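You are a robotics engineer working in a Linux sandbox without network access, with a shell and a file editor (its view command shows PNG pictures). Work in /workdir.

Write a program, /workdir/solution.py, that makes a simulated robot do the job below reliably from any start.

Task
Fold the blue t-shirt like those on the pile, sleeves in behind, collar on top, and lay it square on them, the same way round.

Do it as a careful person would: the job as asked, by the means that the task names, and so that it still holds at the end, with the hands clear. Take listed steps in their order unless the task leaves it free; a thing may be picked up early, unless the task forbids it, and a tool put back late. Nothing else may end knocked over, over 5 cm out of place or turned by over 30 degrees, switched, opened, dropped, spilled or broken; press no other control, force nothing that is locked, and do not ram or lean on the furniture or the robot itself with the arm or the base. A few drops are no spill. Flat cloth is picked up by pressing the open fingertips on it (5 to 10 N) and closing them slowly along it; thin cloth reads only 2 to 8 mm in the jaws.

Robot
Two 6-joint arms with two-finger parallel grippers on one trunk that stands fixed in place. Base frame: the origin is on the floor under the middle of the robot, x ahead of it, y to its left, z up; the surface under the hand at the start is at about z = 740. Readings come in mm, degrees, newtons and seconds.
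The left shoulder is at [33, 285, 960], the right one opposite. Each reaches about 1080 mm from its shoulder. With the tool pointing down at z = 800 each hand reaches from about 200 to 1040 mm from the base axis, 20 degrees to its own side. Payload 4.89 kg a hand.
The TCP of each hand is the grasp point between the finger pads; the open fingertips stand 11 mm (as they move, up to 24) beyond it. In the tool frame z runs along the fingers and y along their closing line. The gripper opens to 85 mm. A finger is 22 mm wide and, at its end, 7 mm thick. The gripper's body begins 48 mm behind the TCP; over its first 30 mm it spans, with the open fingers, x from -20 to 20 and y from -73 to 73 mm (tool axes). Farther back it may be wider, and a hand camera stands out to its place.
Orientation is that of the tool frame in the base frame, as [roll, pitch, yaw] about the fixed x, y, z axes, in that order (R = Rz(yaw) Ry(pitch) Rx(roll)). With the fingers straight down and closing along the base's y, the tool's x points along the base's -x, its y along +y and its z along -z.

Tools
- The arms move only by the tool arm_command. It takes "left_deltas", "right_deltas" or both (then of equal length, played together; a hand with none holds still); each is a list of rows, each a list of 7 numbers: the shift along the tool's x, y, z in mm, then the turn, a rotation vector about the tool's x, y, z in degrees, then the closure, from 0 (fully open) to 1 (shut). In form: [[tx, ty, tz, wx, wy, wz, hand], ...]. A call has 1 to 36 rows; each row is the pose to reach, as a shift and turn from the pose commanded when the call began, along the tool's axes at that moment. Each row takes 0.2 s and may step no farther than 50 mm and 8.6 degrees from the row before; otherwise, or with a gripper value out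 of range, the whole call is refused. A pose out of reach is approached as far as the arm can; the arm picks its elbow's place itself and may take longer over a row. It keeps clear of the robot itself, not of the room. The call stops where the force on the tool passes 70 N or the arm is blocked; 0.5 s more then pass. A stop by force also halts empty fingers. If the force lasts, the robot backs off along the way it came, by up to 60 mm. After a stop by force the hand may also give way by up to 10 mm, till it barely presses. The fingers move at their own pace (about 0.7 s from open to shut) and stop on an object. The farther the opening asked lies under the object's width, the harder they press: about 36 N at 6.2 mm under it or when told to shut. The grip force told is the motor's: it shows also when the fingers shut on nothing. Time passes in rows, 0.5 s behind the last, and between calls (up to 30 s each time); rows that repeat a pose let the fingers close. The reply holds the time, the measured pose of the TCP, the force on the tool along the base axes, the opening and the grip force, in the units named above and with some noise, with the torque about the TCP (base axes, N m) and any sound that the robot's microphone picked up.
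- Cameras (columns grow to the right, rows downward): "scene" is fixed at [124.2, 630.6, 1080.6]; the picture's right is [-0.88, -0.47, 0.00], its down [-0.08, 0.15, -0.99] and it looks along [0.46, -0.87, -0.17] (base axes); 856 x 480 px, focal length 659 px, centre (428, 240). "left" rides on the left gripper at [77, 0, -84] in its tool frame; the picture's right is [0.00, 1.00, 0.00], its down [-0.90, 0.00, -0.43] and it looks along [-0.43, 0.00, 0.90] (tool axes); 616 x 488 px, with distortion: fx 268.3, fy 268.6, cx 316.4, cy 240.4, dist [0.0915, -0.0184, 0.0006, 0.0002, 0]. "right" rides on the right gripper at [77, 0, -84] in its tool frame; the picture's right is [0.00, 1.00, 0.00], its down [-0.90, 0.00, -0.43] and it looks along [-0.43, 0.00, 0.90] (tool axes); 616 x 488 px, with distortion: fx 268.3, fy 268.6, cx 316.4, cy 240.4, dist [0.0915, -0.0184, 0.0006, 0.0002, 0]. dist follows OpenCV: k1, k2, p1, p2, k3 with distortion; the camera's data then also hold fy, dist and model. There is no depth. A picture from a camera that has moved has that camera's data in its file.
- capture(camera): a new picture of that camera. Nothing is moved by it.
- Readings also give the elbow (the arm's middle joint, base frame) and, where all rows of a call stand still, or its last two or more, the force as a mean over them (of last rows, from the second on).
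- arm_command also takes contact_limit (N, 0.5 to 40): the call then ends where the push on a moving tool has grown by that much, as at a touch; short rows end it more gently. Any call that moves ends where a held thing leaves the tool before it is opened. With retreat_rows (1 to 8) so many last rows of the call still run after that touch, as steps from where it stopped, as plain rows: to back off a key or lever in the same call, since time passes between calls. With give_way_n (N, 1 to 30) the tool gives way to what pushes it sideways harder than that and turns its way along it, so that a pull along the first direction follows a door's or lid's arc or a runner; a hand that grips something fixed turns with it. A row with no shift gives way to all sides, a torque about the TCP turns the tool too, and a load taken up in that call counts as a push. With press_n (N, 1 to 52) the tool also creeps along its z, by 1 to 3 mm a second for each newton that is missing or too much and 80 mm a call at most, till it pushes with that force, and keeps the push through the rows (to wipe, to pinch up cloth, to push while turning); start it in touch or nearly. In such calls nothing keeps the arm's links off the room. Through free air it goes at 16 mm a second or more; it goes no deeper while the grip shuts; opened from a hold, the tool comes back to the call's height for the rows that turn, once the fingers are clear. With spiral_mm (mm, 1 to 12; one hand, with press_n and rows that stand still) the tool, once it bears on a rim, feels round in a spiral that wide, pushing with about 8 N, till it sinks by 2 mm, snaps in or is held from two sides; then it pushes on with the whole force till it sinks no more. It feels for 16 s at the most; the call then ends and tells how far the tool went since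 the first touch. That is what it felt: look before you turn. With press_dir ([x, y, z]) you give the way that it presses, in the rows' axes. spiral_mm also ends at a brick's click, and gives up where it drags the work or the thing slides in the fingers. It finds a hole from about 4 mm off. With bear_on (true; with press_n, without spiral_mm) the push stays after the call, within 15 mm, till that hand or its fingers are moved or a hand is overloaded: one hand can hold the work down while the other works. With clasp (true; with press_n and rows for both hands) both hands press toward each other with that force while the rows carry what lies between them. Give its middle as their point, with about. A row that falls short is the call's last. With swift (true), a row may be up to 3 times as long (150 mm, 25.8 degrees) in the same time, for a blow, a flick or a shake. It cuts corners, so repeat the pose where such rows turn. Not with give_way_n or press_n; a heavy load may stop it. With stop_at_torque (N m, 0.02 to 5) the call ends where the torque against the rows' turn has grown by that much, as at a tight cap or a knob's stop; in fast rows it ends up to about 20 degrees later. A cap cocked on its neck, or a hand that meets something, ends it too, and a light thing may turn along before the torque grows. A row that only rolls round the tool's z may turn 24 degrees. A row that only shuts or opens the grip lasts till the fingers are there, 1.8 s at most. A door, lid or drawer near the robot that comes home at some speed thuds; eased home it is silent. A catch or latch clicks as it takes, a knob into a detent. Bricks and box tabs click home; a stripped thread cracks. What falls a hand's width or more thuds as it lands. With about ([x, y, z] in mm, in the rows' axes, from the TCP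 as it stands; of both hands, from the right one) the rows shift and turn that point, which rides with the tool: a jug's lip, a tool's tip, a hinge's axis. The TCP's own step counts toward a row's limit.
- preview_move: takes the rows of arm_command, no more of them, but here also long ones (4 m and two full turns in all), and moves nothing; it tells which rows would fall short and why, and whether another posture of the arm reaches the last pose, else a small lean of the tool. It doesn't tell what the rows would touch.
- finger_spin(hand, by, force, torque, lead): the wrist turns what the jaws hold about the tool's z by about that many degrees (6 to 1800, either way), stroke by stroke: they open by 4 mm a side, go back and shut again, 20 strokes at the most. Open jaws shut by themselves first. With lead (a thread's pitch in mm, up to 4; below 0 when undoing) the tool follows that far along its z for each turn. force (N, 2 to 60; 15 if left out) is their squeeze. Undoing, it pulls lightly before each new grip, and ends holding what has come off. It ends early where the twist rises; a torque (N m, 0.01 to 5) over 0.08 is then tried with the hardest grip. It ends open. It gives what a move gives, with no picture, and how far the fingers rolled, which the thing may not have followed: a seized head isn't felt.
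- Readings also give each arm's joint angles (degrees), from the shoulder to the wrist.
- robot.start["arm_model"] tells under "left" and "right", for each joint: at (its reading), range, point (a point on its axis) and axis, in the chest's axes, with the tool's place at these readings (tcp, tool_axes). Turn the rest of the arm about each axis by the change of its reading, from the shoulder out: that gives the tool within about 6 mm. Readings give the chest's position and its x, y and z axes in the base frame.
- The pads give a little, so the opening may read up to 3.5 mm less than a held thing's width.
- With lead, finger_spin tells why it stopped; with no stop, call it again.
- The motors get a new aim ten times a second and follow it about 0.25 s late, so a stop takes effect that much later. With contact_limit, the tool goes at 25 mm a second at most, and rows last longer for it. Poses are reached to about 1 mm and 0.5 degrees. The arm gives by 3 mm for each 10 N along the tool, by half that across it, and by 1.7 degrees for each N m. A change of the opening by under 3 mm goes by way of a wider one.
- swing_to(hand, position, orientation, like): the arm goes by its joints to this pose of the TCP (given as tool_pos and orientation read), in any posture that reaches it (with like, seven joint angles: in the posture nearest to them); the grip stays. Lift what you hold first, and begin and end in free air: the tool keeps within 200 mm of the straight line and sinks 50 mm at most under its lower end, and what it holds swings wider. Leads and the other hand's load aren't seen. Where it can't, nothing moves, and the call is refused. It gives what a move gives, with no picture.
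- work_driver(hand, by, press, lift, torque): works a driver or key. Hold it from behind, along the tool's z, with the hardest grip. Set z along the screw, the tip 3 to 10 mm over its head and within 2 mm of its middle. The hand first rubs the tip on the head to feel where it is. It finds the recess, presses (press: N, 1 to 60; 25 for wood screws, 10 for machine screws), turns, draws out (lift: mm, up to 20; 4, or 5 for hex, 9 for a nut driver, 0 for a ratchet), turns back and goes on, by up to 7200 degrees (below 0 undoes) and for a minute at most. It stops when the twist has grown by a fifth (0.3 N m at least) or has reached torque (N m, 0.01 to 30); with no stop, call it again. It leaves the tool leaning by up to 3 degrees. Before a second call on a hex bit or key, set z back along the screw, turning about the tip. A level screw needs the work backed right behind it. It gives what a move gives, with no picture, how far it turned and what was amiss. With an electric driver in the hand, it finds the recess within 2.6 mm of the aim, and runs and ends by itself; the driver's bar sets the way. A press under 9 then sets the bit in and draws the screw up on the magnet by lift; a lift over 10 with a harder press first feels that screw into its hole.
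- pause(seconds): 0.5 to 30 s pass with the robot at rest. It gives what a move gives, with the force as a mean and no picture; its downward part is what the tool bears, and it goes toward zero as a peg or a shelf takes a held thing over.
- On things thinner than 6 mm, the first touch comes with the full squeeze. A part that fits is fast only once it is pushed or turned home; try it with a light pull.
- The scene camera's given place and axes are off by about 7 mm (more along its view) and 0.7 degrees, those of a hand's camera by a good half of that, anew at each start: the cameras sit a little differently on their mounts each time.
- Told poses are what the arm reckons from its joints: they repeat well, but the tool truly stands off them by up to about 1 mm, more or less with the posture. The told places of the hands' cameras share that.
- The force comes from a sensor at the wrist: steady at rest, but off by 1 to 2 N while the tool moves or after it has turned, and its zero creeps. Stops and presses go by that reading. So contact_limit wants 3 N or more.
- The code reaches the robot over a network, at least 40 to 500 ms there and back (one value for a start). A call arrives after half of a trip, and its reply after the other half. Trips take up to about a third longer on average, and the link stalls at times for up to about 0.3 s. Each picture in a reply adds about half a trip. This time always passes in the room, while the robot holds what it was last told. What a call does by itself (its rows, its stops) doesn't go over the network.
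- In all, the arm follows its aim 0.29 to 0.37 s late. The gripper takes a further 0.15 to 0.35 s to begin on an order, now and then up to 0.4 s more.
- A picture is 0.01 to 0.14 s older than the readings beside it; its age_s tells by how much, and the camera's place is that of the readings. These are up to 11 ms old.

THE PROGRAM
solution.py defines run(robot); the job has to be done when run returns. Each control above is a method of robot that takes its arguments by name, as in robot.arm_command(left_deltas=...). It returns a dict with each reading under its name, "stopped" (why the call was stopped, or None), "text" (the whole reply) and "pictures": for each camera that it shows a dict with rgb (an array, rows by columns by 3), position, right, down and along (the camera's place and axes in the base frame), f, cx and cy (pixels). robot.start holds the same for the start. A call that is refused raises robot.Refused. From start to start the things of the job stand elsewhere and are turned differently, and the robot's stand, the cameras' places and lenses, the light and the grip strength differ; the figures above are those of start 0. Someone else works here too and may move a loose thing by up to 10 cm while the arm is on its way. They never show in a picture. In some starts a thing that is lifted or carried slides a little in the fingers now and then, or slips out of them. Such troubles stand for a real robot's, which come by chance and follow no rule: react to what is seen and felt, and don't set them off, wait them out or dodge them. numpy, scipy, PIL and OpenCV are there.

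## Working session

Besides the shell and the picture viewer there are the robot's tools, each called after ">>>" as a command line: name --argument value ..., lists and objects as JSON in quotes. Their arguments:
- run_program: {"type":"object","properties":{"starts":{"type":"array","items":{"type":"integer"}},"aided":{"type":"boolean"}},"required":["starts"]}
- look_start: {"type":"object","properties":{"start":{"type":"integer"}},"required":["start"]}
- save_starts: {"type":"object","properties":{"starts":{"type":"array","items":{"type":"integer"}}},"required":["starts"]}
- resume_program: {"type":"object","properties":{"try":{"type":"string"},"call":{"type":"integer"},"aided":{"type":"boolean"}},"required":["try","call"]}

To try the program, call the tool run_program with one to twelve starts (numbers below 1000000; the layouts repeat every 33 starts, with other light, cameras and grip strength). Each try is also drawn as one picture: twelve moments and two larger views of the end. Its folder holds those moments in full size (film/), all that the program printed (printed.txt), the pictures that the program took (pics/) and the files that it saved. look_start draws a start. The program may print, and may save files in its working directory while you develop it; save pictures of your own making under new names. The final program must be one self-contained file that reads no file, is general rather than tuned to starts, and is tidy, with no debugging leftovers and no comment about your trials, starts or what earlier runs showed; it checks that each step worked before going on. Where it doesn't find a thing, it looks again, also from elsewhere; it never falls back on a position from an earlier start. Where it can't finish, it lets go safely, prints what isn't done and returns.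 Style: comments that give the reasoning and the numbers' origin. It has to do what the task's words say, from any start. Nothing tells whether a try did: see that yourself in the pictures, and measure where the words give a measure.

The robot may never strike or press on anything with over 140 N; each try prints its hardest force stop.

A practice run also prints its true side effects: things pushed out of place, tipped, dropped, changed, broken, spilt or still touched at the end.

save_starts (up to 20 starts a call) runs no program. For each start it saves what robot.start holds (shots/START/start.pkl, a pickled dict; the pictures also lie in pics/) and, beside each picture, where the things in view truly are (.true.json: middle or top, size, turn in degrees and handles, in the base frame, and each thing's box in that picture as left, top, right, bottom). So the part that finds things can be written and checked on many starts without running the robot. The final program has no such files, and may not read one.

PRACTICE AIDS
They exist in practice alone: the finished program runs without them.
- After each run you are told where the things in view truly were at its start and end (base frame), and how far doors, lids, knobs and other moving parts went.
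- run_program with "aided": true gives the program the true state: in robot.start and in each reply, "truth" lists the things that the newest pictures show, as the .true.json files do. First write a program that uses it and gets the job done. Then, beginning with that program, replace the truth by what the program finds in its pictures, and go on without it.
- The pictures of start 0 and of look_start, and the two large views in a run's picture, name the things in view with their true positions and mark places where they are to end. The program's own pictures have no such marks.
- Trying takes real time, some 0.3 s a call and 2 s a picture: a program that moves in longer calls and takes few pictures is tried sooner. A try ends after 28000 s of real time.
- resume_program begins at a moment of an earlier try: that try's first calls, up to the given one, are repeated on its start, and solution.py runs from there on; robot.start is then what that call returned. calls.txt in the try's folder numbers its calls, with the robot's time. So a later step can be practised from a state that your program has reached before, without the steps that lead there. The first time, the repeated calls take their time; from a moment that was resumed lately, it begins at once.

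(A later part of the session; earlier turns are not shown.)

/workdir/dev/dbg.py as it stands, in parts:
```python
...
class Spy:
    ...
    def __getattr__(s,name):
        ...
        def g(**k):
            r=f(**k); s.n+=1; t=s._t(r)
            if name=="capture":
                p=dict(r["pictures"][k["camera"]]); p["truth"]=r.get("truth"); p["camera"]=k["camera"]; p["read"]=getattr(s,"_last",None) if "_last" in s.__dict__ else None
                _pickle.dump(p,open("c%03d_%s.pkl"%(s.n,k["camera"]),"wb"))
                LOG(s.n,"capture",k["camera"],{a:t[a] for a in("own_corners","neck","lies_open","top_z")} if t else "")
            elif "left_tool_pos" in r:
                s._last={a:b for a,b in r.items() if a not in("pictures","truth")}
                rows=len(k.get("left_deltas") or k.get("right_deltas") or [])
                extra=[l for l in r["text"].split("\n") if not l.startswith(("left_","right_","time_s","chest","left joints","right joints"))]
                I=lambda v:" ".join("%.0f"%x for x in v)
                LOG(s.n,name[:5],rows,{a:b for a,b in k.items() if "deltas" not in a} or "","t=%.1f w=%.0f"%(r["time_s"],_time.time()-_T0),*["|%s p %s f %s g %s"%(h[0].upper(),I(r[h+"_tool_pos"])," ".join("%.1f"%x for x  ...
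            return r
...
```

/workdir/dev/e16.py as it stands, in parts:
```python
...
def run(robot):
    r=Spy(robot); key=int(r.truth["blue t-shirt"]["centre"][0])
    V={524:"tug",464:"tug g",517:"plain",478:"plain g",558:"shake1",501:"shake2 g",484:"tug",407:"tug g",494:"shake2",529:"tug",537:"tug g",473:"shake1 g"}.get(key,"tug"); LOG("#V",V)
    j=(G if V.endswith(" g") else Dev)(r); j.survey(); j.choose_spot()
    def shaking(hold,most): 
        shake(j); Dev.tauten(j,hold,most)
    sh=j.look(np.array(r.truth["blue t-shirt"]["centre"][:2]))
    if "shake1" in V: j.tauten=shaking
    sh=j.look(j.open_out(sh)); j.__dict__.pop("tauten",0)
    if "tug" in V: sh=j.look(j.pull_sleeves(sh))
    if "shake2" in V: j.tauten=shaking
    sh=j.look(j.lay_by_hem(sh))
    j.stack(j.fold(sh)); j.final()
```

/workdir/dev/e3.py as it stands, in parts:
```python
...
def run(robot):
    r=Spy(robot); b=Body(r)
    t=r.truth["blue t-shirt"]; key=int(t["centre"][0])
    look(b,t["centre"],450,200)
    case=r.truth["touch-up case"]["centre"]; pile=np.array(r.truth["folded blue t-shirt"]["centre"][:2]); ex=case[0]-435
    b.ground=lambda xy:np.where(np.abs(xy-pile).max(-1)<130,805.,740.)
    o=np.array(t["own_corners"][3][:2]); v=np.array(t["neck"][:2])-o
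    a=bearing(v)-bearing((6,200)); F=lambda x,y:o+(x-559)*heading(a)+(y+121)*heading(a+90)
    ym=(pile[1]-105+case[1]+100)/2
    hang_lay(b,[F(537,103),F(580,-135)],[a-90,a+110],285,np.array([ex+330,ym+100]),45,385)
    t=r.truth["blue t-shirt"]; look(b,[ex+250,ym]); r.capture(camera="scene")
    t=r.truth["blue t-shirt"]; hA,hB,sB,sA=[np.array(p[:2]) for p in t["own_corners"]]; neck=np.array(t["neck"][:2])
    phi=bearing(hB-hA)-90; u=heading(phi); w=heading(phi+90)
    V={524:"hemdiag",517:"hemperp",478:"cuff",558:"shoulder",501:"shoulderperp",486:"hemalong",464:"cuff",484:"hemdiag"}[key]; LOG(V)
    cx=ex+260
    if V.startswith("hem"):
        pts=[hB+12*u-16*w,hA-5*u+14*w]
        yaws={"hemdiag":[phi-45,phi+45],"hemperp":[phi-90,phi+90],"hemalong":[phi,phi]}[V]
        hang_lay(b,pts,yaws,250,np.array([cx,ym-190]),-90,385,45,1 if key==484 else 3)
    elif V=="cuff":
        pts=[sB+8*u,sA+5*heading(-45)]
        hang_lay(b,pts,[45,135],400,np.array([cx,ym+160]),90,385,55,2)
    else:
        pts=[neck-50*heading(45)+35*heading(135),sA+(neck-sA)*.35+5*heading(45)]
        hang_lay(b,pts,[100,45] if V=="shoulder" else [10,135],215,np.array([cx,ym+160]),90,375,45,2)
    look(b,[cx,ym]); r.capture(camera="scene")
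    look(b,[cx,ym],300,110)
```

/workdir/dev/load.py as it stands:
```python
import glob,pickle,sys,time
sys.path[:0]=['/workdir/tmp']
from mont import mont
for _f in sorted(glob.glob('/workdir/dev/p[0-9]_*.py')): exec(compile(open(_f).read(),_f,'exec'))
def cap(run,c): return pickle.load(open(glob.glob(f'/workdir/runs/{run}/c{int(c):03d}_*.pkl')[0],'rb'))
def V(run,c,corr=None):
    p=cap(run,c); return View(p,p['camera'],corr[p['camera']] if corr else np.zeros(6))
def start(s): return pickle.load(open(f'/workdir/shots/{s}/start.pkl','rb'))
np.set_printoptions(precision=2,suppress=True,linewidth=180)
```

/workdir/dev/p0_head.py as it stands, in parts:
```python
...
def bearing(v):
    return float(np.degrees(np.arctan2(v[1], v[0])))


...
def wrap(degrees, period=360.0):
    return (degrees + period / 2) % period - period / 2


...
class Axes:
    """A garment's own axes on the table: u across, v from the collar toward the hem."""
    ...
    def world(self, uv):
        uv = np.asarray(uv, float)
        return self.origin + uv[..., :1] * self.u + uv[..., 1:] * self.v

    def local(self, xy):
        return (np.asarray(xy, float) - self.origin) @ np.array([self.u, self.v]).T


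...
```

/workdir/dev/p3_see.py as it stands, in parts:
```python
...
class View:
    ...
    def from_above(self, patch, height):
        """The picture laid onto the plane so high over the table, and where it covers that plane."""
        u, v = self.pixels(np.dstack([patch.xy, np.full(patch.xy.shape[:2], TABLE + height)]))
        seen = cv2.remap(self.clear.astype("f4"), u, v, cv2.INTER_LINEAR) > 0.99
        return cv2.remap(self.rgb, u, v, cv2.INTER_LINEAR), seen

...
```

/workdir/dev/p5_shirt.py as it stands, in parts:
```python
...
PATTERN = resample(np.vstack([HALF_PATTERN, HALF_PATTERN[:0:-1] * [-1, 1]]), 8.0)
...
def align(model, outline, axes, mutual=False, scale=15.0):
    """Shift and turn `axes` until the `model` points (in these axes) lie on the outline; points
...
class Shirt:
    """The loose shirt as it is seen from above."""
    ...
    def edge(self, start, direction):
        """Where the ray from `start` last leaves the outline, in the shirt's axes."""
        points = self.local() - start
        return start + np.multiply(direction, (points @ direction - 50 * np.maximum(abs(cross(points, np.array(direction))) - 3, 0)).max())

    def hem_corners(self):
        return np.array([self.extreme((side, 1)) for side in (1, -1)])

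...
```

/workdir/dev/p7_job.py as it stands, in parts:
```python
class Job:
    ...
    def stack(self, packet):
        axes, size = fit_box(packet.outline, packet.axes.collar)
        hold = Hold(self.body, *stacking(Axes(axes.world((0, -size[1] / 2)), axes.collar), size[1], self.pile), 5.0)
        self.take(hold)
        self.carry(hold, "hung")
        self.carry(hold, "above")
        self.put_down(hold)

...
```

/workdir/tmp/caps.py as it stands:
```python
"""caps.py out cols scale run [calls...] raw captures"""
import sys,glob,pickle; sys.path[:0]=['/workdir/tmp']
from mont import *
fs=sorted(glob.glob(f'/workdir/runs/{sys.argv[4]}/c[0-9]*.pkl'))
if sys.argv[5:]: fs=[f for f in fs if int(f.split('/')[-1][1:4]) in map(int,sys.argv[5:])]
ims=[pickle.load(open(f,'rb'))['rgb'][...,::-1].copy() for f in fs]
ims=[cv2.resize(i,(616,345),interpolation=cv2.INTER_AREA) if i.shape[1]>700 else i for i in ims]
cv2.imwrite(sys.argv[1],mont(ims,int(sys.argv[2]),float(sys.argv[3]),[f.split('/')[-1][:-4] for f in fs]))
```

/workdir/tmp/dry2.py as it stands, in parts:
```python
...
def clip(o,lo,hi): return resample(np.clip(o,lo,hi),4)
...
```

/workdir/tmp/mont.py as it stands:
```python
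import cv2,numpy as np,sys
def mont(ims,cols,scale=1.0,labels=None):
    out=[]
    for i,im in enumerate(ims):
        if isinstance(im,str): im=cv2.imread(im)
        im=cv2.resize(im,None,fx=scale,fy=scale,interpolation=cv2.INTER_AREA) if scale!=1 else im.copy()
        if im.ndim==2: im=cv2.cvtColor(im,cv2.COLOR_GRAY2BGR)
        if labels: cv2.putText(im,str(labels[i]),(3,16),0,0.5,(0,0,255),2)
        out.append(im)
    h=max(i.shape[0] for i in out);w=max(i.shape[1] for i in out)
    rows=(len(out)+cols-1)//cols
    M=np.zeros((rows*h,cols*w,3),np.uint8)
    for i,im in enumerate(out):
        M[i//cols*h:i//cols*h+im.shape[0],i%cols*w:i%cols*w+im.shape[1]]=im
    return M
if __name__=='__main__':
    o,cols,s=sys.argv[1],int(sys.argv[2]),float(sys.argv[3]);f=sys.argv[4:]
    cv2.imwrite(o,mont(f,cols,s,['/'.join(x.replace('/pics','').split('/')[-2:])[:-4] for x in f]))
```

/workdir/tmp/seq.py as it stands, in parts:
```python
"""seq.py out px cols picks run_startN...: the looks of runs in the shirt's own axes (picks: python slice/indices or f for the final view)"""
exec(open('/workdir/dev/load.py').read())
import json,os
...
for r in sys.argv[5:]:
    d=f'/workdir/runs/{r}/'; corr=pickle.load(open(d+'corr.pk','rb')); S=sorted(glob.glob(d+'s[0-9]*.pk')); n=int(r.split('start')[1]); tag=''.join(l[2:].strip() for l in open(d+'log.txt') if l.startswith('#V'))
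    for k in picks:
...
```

View /workdir/tmp/a.png

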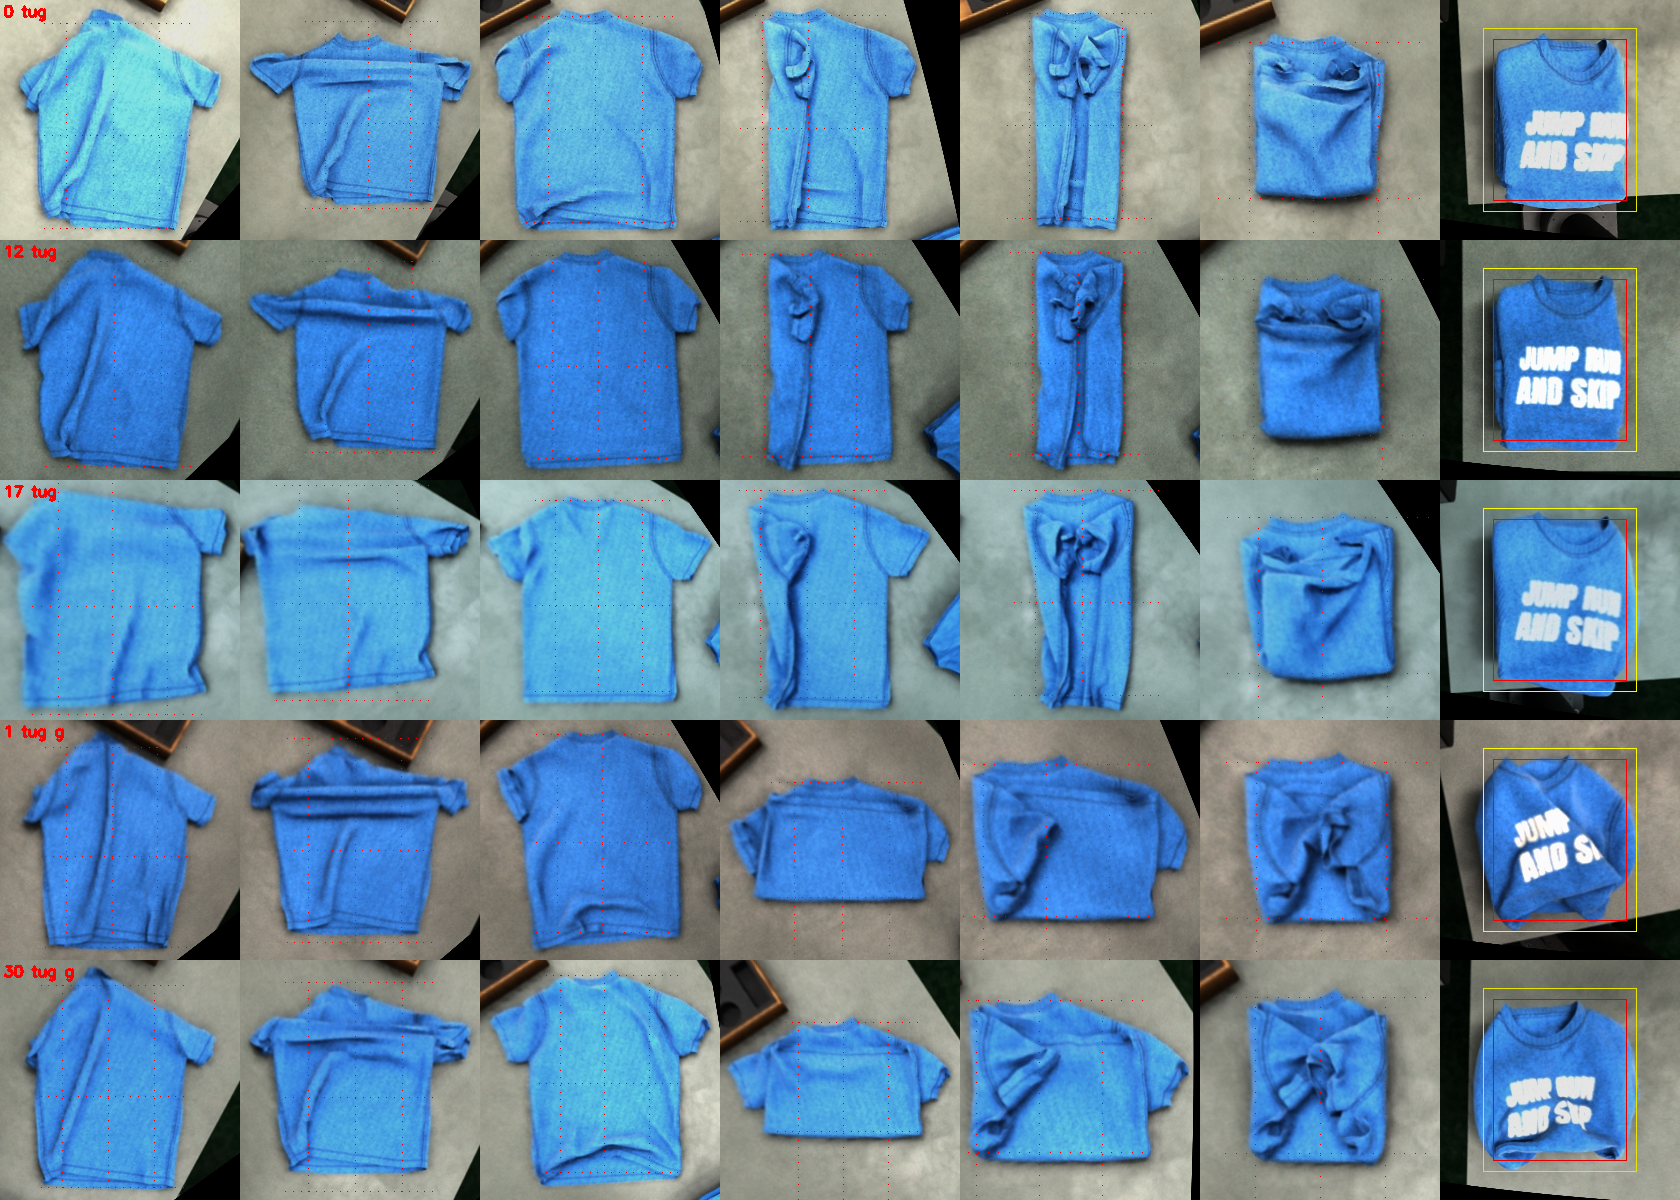

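View /workdir/tmp/b.png

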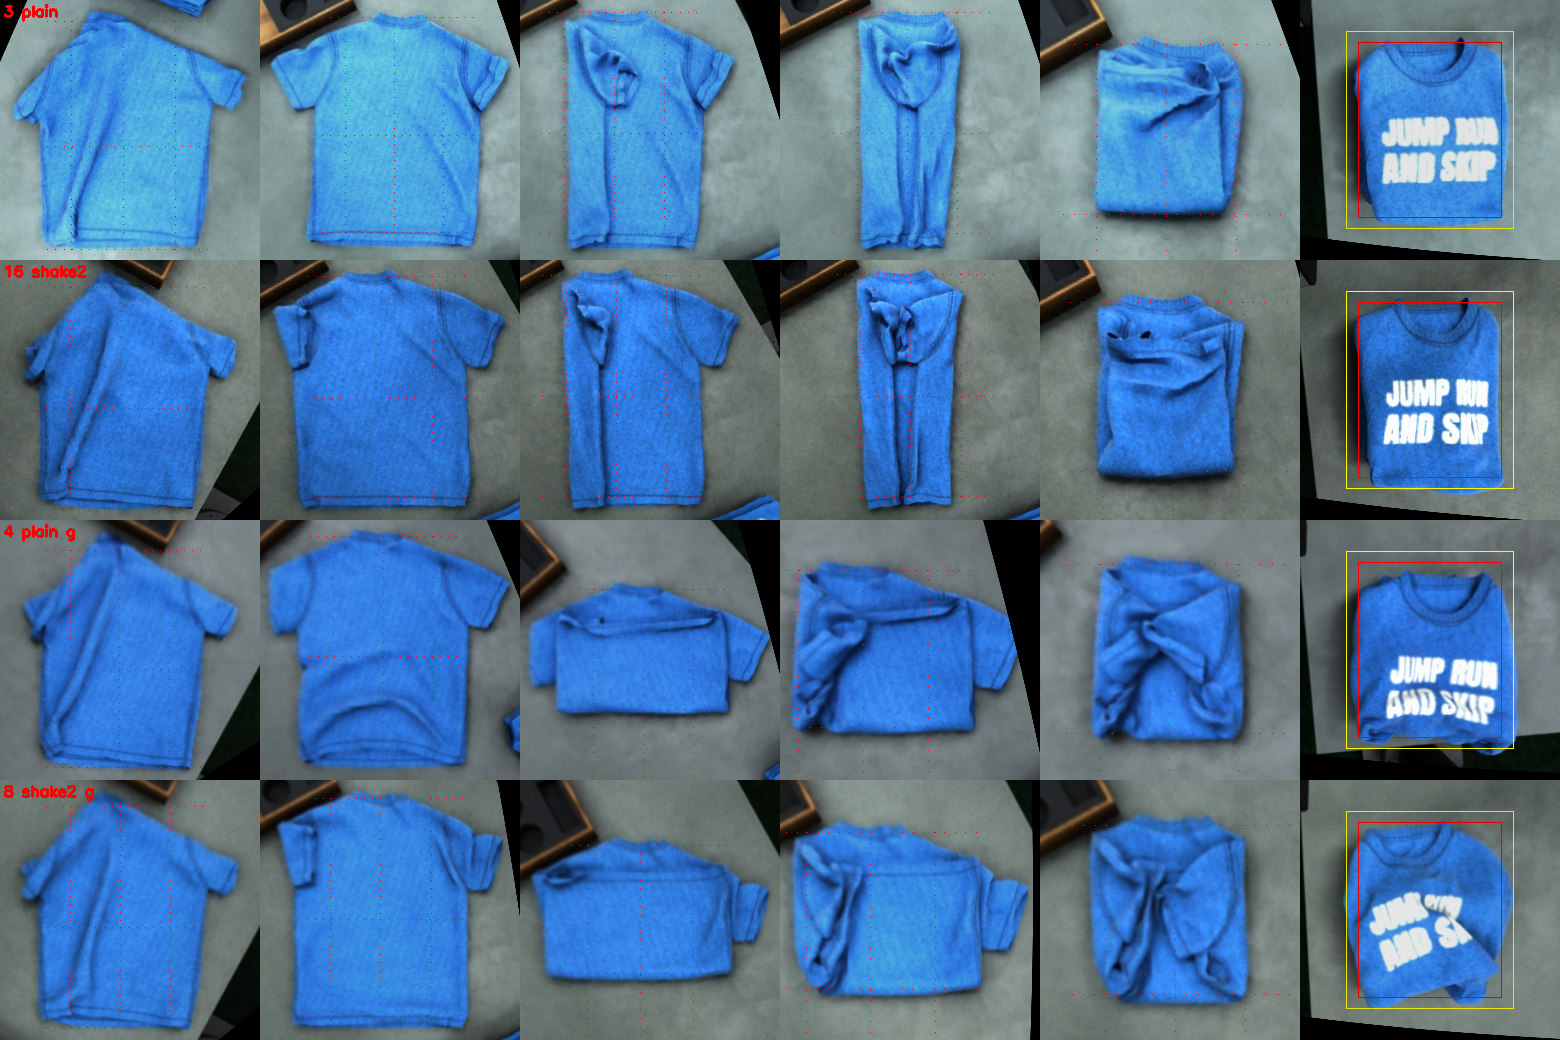

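```bash
cd /workdir/tmp
for s in 3 12 16 17; do echo == $s; grep "^#shirt\|^#taut\|^#width" ../runs/022_start$s/log.txt | sed 's/spread.*False//; s/#shirt //' | tail -n +2 | awk '/^#/{printf "%s ",$0;next}{print}' | tail -n 5 | cut -c1-200; done; python3 caps.py a.png 4 0.65 022_start3 $(ls ../runs/022_start3/*scene.pkl | xargs -n1 basename | cut -c2-4)
```

```text
== 3
#width [1.9, 2.9] #taut 228 298 False 47 [564, -250] 242.7  L [431, 431, 430] W [[-177, 205], [-205, 217], [-162, 151], [-160, 153], [-156, 162]]
#width [2.4, 1.9] 60 [567, -250] 243.0  L [431, 431, 430] W [[-173, 86], [-207, 83], [-163, 84], [-160, 82], [-155, 84]]
#width [2.9, 4.8] 70 [568, -250] 243.1  L [431, 431, 430] W [[-96, 85], [-93, 83], [-88, 84], [-83, 82], [-74, 84]]
#width [5.2, 2.4] 82 [564, -250] 240.4  L [224, 226, 224] W [[-98, 86], [-95, 86], [-87, 88]]
#width [7.9, 6.8] 
== 12
#width [1.9, 2.9] #taut 229 298 True 66 [473, -248] 227.4  L [420, 422, 425] W [[-178, 170], [-197, 194], [-155, 163], [-161, 158], [-166, 154]]
#width [2.9, 4.5] 79 [474, -248] 227.5  L [418, 420, 430] W [[-178, 80], [-198, 80], [-156, 77], [-161, 77], [-165, 81]]
#width [1.9, 3.5] 89 [483, -259] 229.7  L [421, 423, 429] W [[-90, 82], [-85, 81], [-88, 78], [-89, 77], [-86, 80]]
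#width [6.4, 3.2] 99 [483, -256] 229.5  L [225, 230, 229] W [[-88, 84], [-87, 81], [-91, 78]]
#width [8.0, 7.0] 
== 16
#width [2.9, 2.9] #taut 230 296 True 54 [493, -285] 239.9  L [419, 420, 421] W [[-191, 188], [-207, 182], [-154, 162], [-157, 157], [-162, 152]]
#width [2.9, 5.3] 67 [494, -284] 240.1  L [418, 420, 425] W [[-187, 96], [-205, 95], [-153, 93], [-156, 83], [-161, 85]]
#width [2.9, 3.3] 77 [495, -285] 240.4  L [420, 422, 426] W [[-90, 95], [-81, 96], [-78, 93], [-73, 84], [-73, 84]]
#width [2.9, 3.5] 88 [495, -285] 241.1  L [228, 233, 232] W [[-88, 94], [-82, 96], [-78, 98]]
#width [7.3, 5.9] 
== 17
#width [2.3, 2.3] #taut 229 298 False 70 [400, -320] 210.4  L [426, 427, 427] W [[-180, 186], [-219, 211], [-155, 159], [-156, 157], [-162, 155]]
#width [2.3, 3.6] 83 [402, -321] 210.6  L [424, 424, 426] W [[-180, 109], [-222, 101], [-157, 84], [-157, 74], [-160, 76]]
#width [2.3, 2.1] 93 [404, -323] 210.7  L [430, 424, 429] W [[-102, 110], [-98, 102], [-97, 86], [-97, 73], [-88, 76]]
#width [3.1, 3.1] 103 [404, -321] 210.6  L [228, 233, 230] W [[-101, 109], [-100, 103], [-100, 90]]
#width [6.5, 6.8] 
```

View /workdir/tmp/a.png

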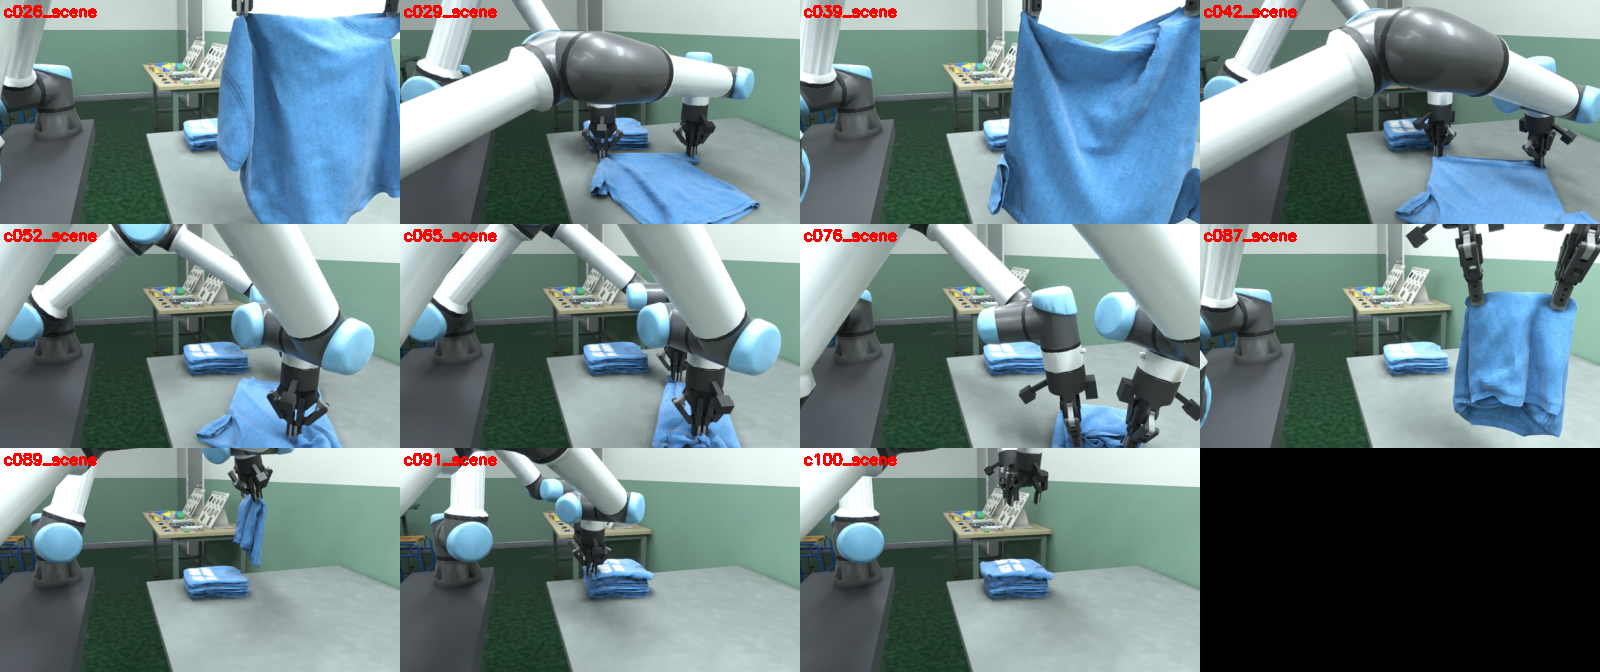

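```bash
cd /workdir/tmp; cat > t2.py <<'EOF'
exec(open('/workdir/dev/load.py').read())
im=np.full((940,1040,3),255,'u1'); px=lambda l:np.rint((l+[260,20])*2).astype('i4')
for u in range(-250,251,50): cv2.line(im,px(np.array([u,-20])),px(np.array([u,450])),(220,220,220)); cv2.putText(im,str(u),px(np.array([u,-10])),0,.4,(0,0,0))
for v in range(0,451,50): cv2.line(im,px(np.array([-260,v])),px(np.array([260,v])),(220,220,220)); cv2.putText(im,str(v),px(np.array([-258,v])),0,.4,(0,0,0))
for n,k,col in((3,2,(255,0,0)),(17,3,(0,160,0)),(16,2,(0,0,255)),(12,3,(200,0,200)),(8,2,(0,160,200))):
    s=pickle.load(open(sorted(glob.glob(f'/workdir/runs/022_start{n}/s[0-9]*.pk'))[k],'rb')); A=Axes(s['origin'],s['collar'])
    o=align(PATTERN[(abs(PATTERN[:,0])<95)&(PATTERN[:,1]<60)],s['outline'],A)[0].origin
    S=Shirt(s['outline'],0,A); m=A.world(np.mean([S.edge(np.array([0,v]),(k,0)) for k in(1,-1) for v in(300,340,380)],0)); B=Axes(o,bearing(o-m)); print(n,A.local(o),wrap(B.collar-A.collar))
    cv2.polylines(im,[px(B.local(s['outline']))],True,col,1)
cv2.polylines(im,[px(PATTERN)],True,(0,0,0),1); cv2.imwrite('a.png',im)
for n in (0,1,3,4,6,8,12,16,17,30):
    d=f'/workdir/runs/022_start{n}/'; H=sorted(glob.glob(d+'h*.pk')); Ss=sorted(glob.glob(d+'s[0-9]*.pk'))
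    s=pickle.load(open(Ss[1],'rb')); h=pickle.load(open(H[0],'rb')); p=np.array(h['pts'][1][1])[:,:2]; a=bearing(p[0]-p[1])+90; a=s['collar']+wrap(a-s['collar'],180); A=Axes(p.mean(0),a)
    t=[t for t in cap(f'022_start{n}',int(Ss[1][-6:-3]))['truth'] if t['name']=='blue t-shirt'][0]; S=Shirt(s['outline'],0,Axes(s['origin'],s['collar']))
    print(n,round(s['collar']-a),A.local(np.array(t['own_corners'])[:2,:2]).round().ravel(),A.local(S.axes.world(S.hem_corners()))[::-1].round().ravel(),[l[6:-1] for l in open(d+'log.txt') if l.startswith('#taut')])
EOF
python3 t2.py; grep "#why" ../runs/022_start6/log.txt | head -3
```

```text
3 [-1.27 -9.08] -0.3148493129647818
17 [ 1.67 -9.27] 0.554034157623505
16 [  2.49 -12.29] 0.9839323198447119
12 [ 10.66 -12.3 ] 2.4732002823604375
8 [ -1.46 -15.63] -0.30238705192891757
0 30 [-196.  274.   13.  371.] [-210.  267.   22.  374.] ['240 283 True', '358 459 False', '228 288 True']
1 30 [-179.  275.    7.  384.] [-193.  275.   15.  390.] ['239 284 True', '357 415 True', '229 282 True']
3 26 [-197.  273.   30.  382.] [-201.  274.   43.  386.] ['241 285 True', '228 298 False']
4 29 [-201.  275.   21.  372.] [-213.  267.   27.  385.] ['241 277 True', '230 289 True']
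6 26 [-202.  272.   43.  391.] [-213.  270.   45.  391.] ['241 285 True']
8 29 [-204.  273.   24.  383.] [-211.  269.   33.  388.] ['240 278 True', '228 296 False']
12 29 [-206.  275.   13.  365.] [-206.  277.   17.  374.] ['241 289 True', '357 456 False', '229 298 True']
16 29 [-209.  269.   26.  383.] [-210.  267.   34.  389.] ['240 275 True', '230 296 True']
17 12 [-169.  273.  110.  357.] [-176.  271.  110.  357.] ['224 294 False', '358 368 True', '229 298 False']
30 28 [-195.  278.   11.  374.] [-210.  275.   21.  390.] ['241 280 True', '358 405 True', '229 289 True']
#why 6 down pinch [] gap 5 [[607, -486, 740, -62, 19, -35], [429, -301, 740, -87, -2, 48]]
#why 13 hung free [('left', 'spin', 16), ('left', 'post', 10)] gap 29 [[432, -433, 1160, 133, 51, -55], [631, -548, 1160, 108, 14, 5]]
#why 14 None free [('left', 'reach', 7), ('left', 'bend', 1)] gap 88 [[447, -407, 1120, 133, -55, -51], [646, -522, 1120, 108, 0, 0]]
```

View /workdir/tmp/a.png

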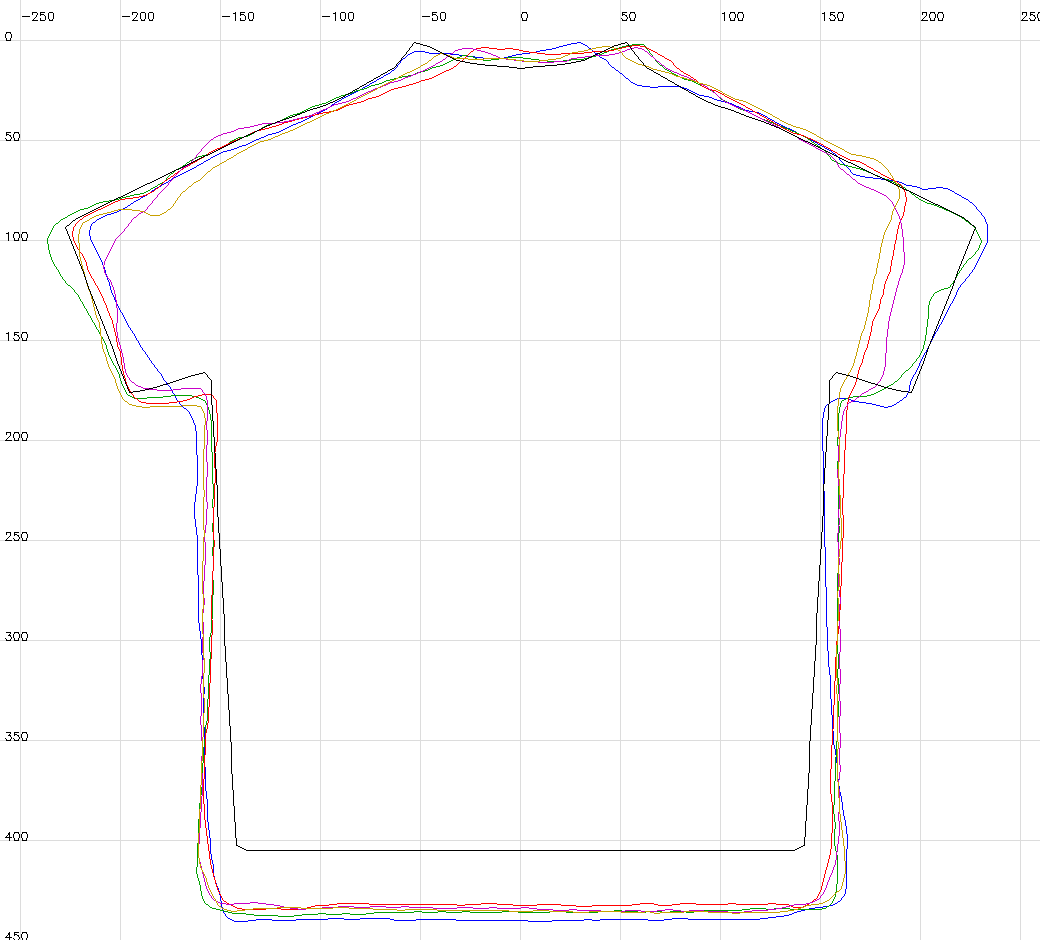

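```bash
cd /workdir/tmp; cat > t2.py <<'EOF'
exec(open('/workdir/dev/load.py').read())
ims=[];L=[]
class Q:
    def __init__(s,A): s.xy=A.world(np.stack(np.meshgrid(np.linspace(130,-130,400),np.linspace(-30,100,200)),-1))
for n,k in((3,2),(17,3),(16,2),(12,3),(8,2),(0,3),(4,2),(30,3)):
    d=f'/workdir/runs/022_start{n}/'; f=sorted(glob.glob(d+'s[0-9]*.pk'))[k]; c=int(f[-6:-3]); s=pickle.load(open(f,'rb')); A=Axes(s['origin'],s['collar']); corr=pickle.load(open(d+'corr.pk','rb'))
    o=align(PATTERN[(abs(PATTERN[:,0])<95)&(PATTERN[:,1]<60)],s['outline'],A)[0].origin
    S=Shirt(s['outline'],0,A); m=A.world(np.mean([S.edge(np.array([0,v]),(k,0)) for k in(1,-1) for v in(300,340,380)],0)); B=Axes(o,bearing(o-m))
    t=[t for t in cap(f'022_start{n}',c)['truth'] if t['name']=='blue t-shirt'][0]; nk=B.local(t['neck'][:2]); print(n,nk.round(),t['neck'][2],B.local(np.array(t['own_corners'])[:,:2]).round().ravel(),t['lies_open'],t['top_z'])
    im=V(f'022_start{n}',c,corr).from_above(Q(B),4)[0].copy(); g=np.percentile(im[...,2],90); im=(np.clip(im/g,0,1.05)**2*228).astype('u1'); cv2.circle(im,(int((130-nk[0])/260*400),int((nk[1]+30)/130*200)),3,(255,0,0)); cv2.line(im,(200,0),(200,30),(0,0,0)); ims.append(im[...,::-1].copy()); L.append(n)
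cv2.imwrite('a.png',mont(ims,4,1,L))
EOF
python3 t2.py
```

```text
3 [-14.   9.] 742.0 [-148.  440.  145.  428.  223.   87. -194.   88.] 0.94 765.0
17 [13. 11.] 742.0 [-151.  431.  150.  431.  225.   97. -227.   92.] 0.94 764.0
16 [11.  3.] 742.0 [-147.  432.  141.  430.  137.   76. -220.   90.] 0.92 769.0
12 [15.  8.] 742.0 [-154.  429.  147.  422.  162.  136. -187.  116.] 0.91 771.0
8 [1. 8.] 742.0 [-148.  433.  144.  429.  129.   74. -209.   86.] 0.91 766.0
0 [14.  7.] 742.0 [-144.  427.  120.  423.  168.  150. -194.  115.] 0.9 768.0
4 [9. 4.] 745.0 [-139.  426.  130.  422.  172.  102. -223.   87.] 0.93 763.0
30 [11.  6.] 742.0 [-146.  418.  121.  420.  224.   84. -210.  108.] 0.91 774.0
```

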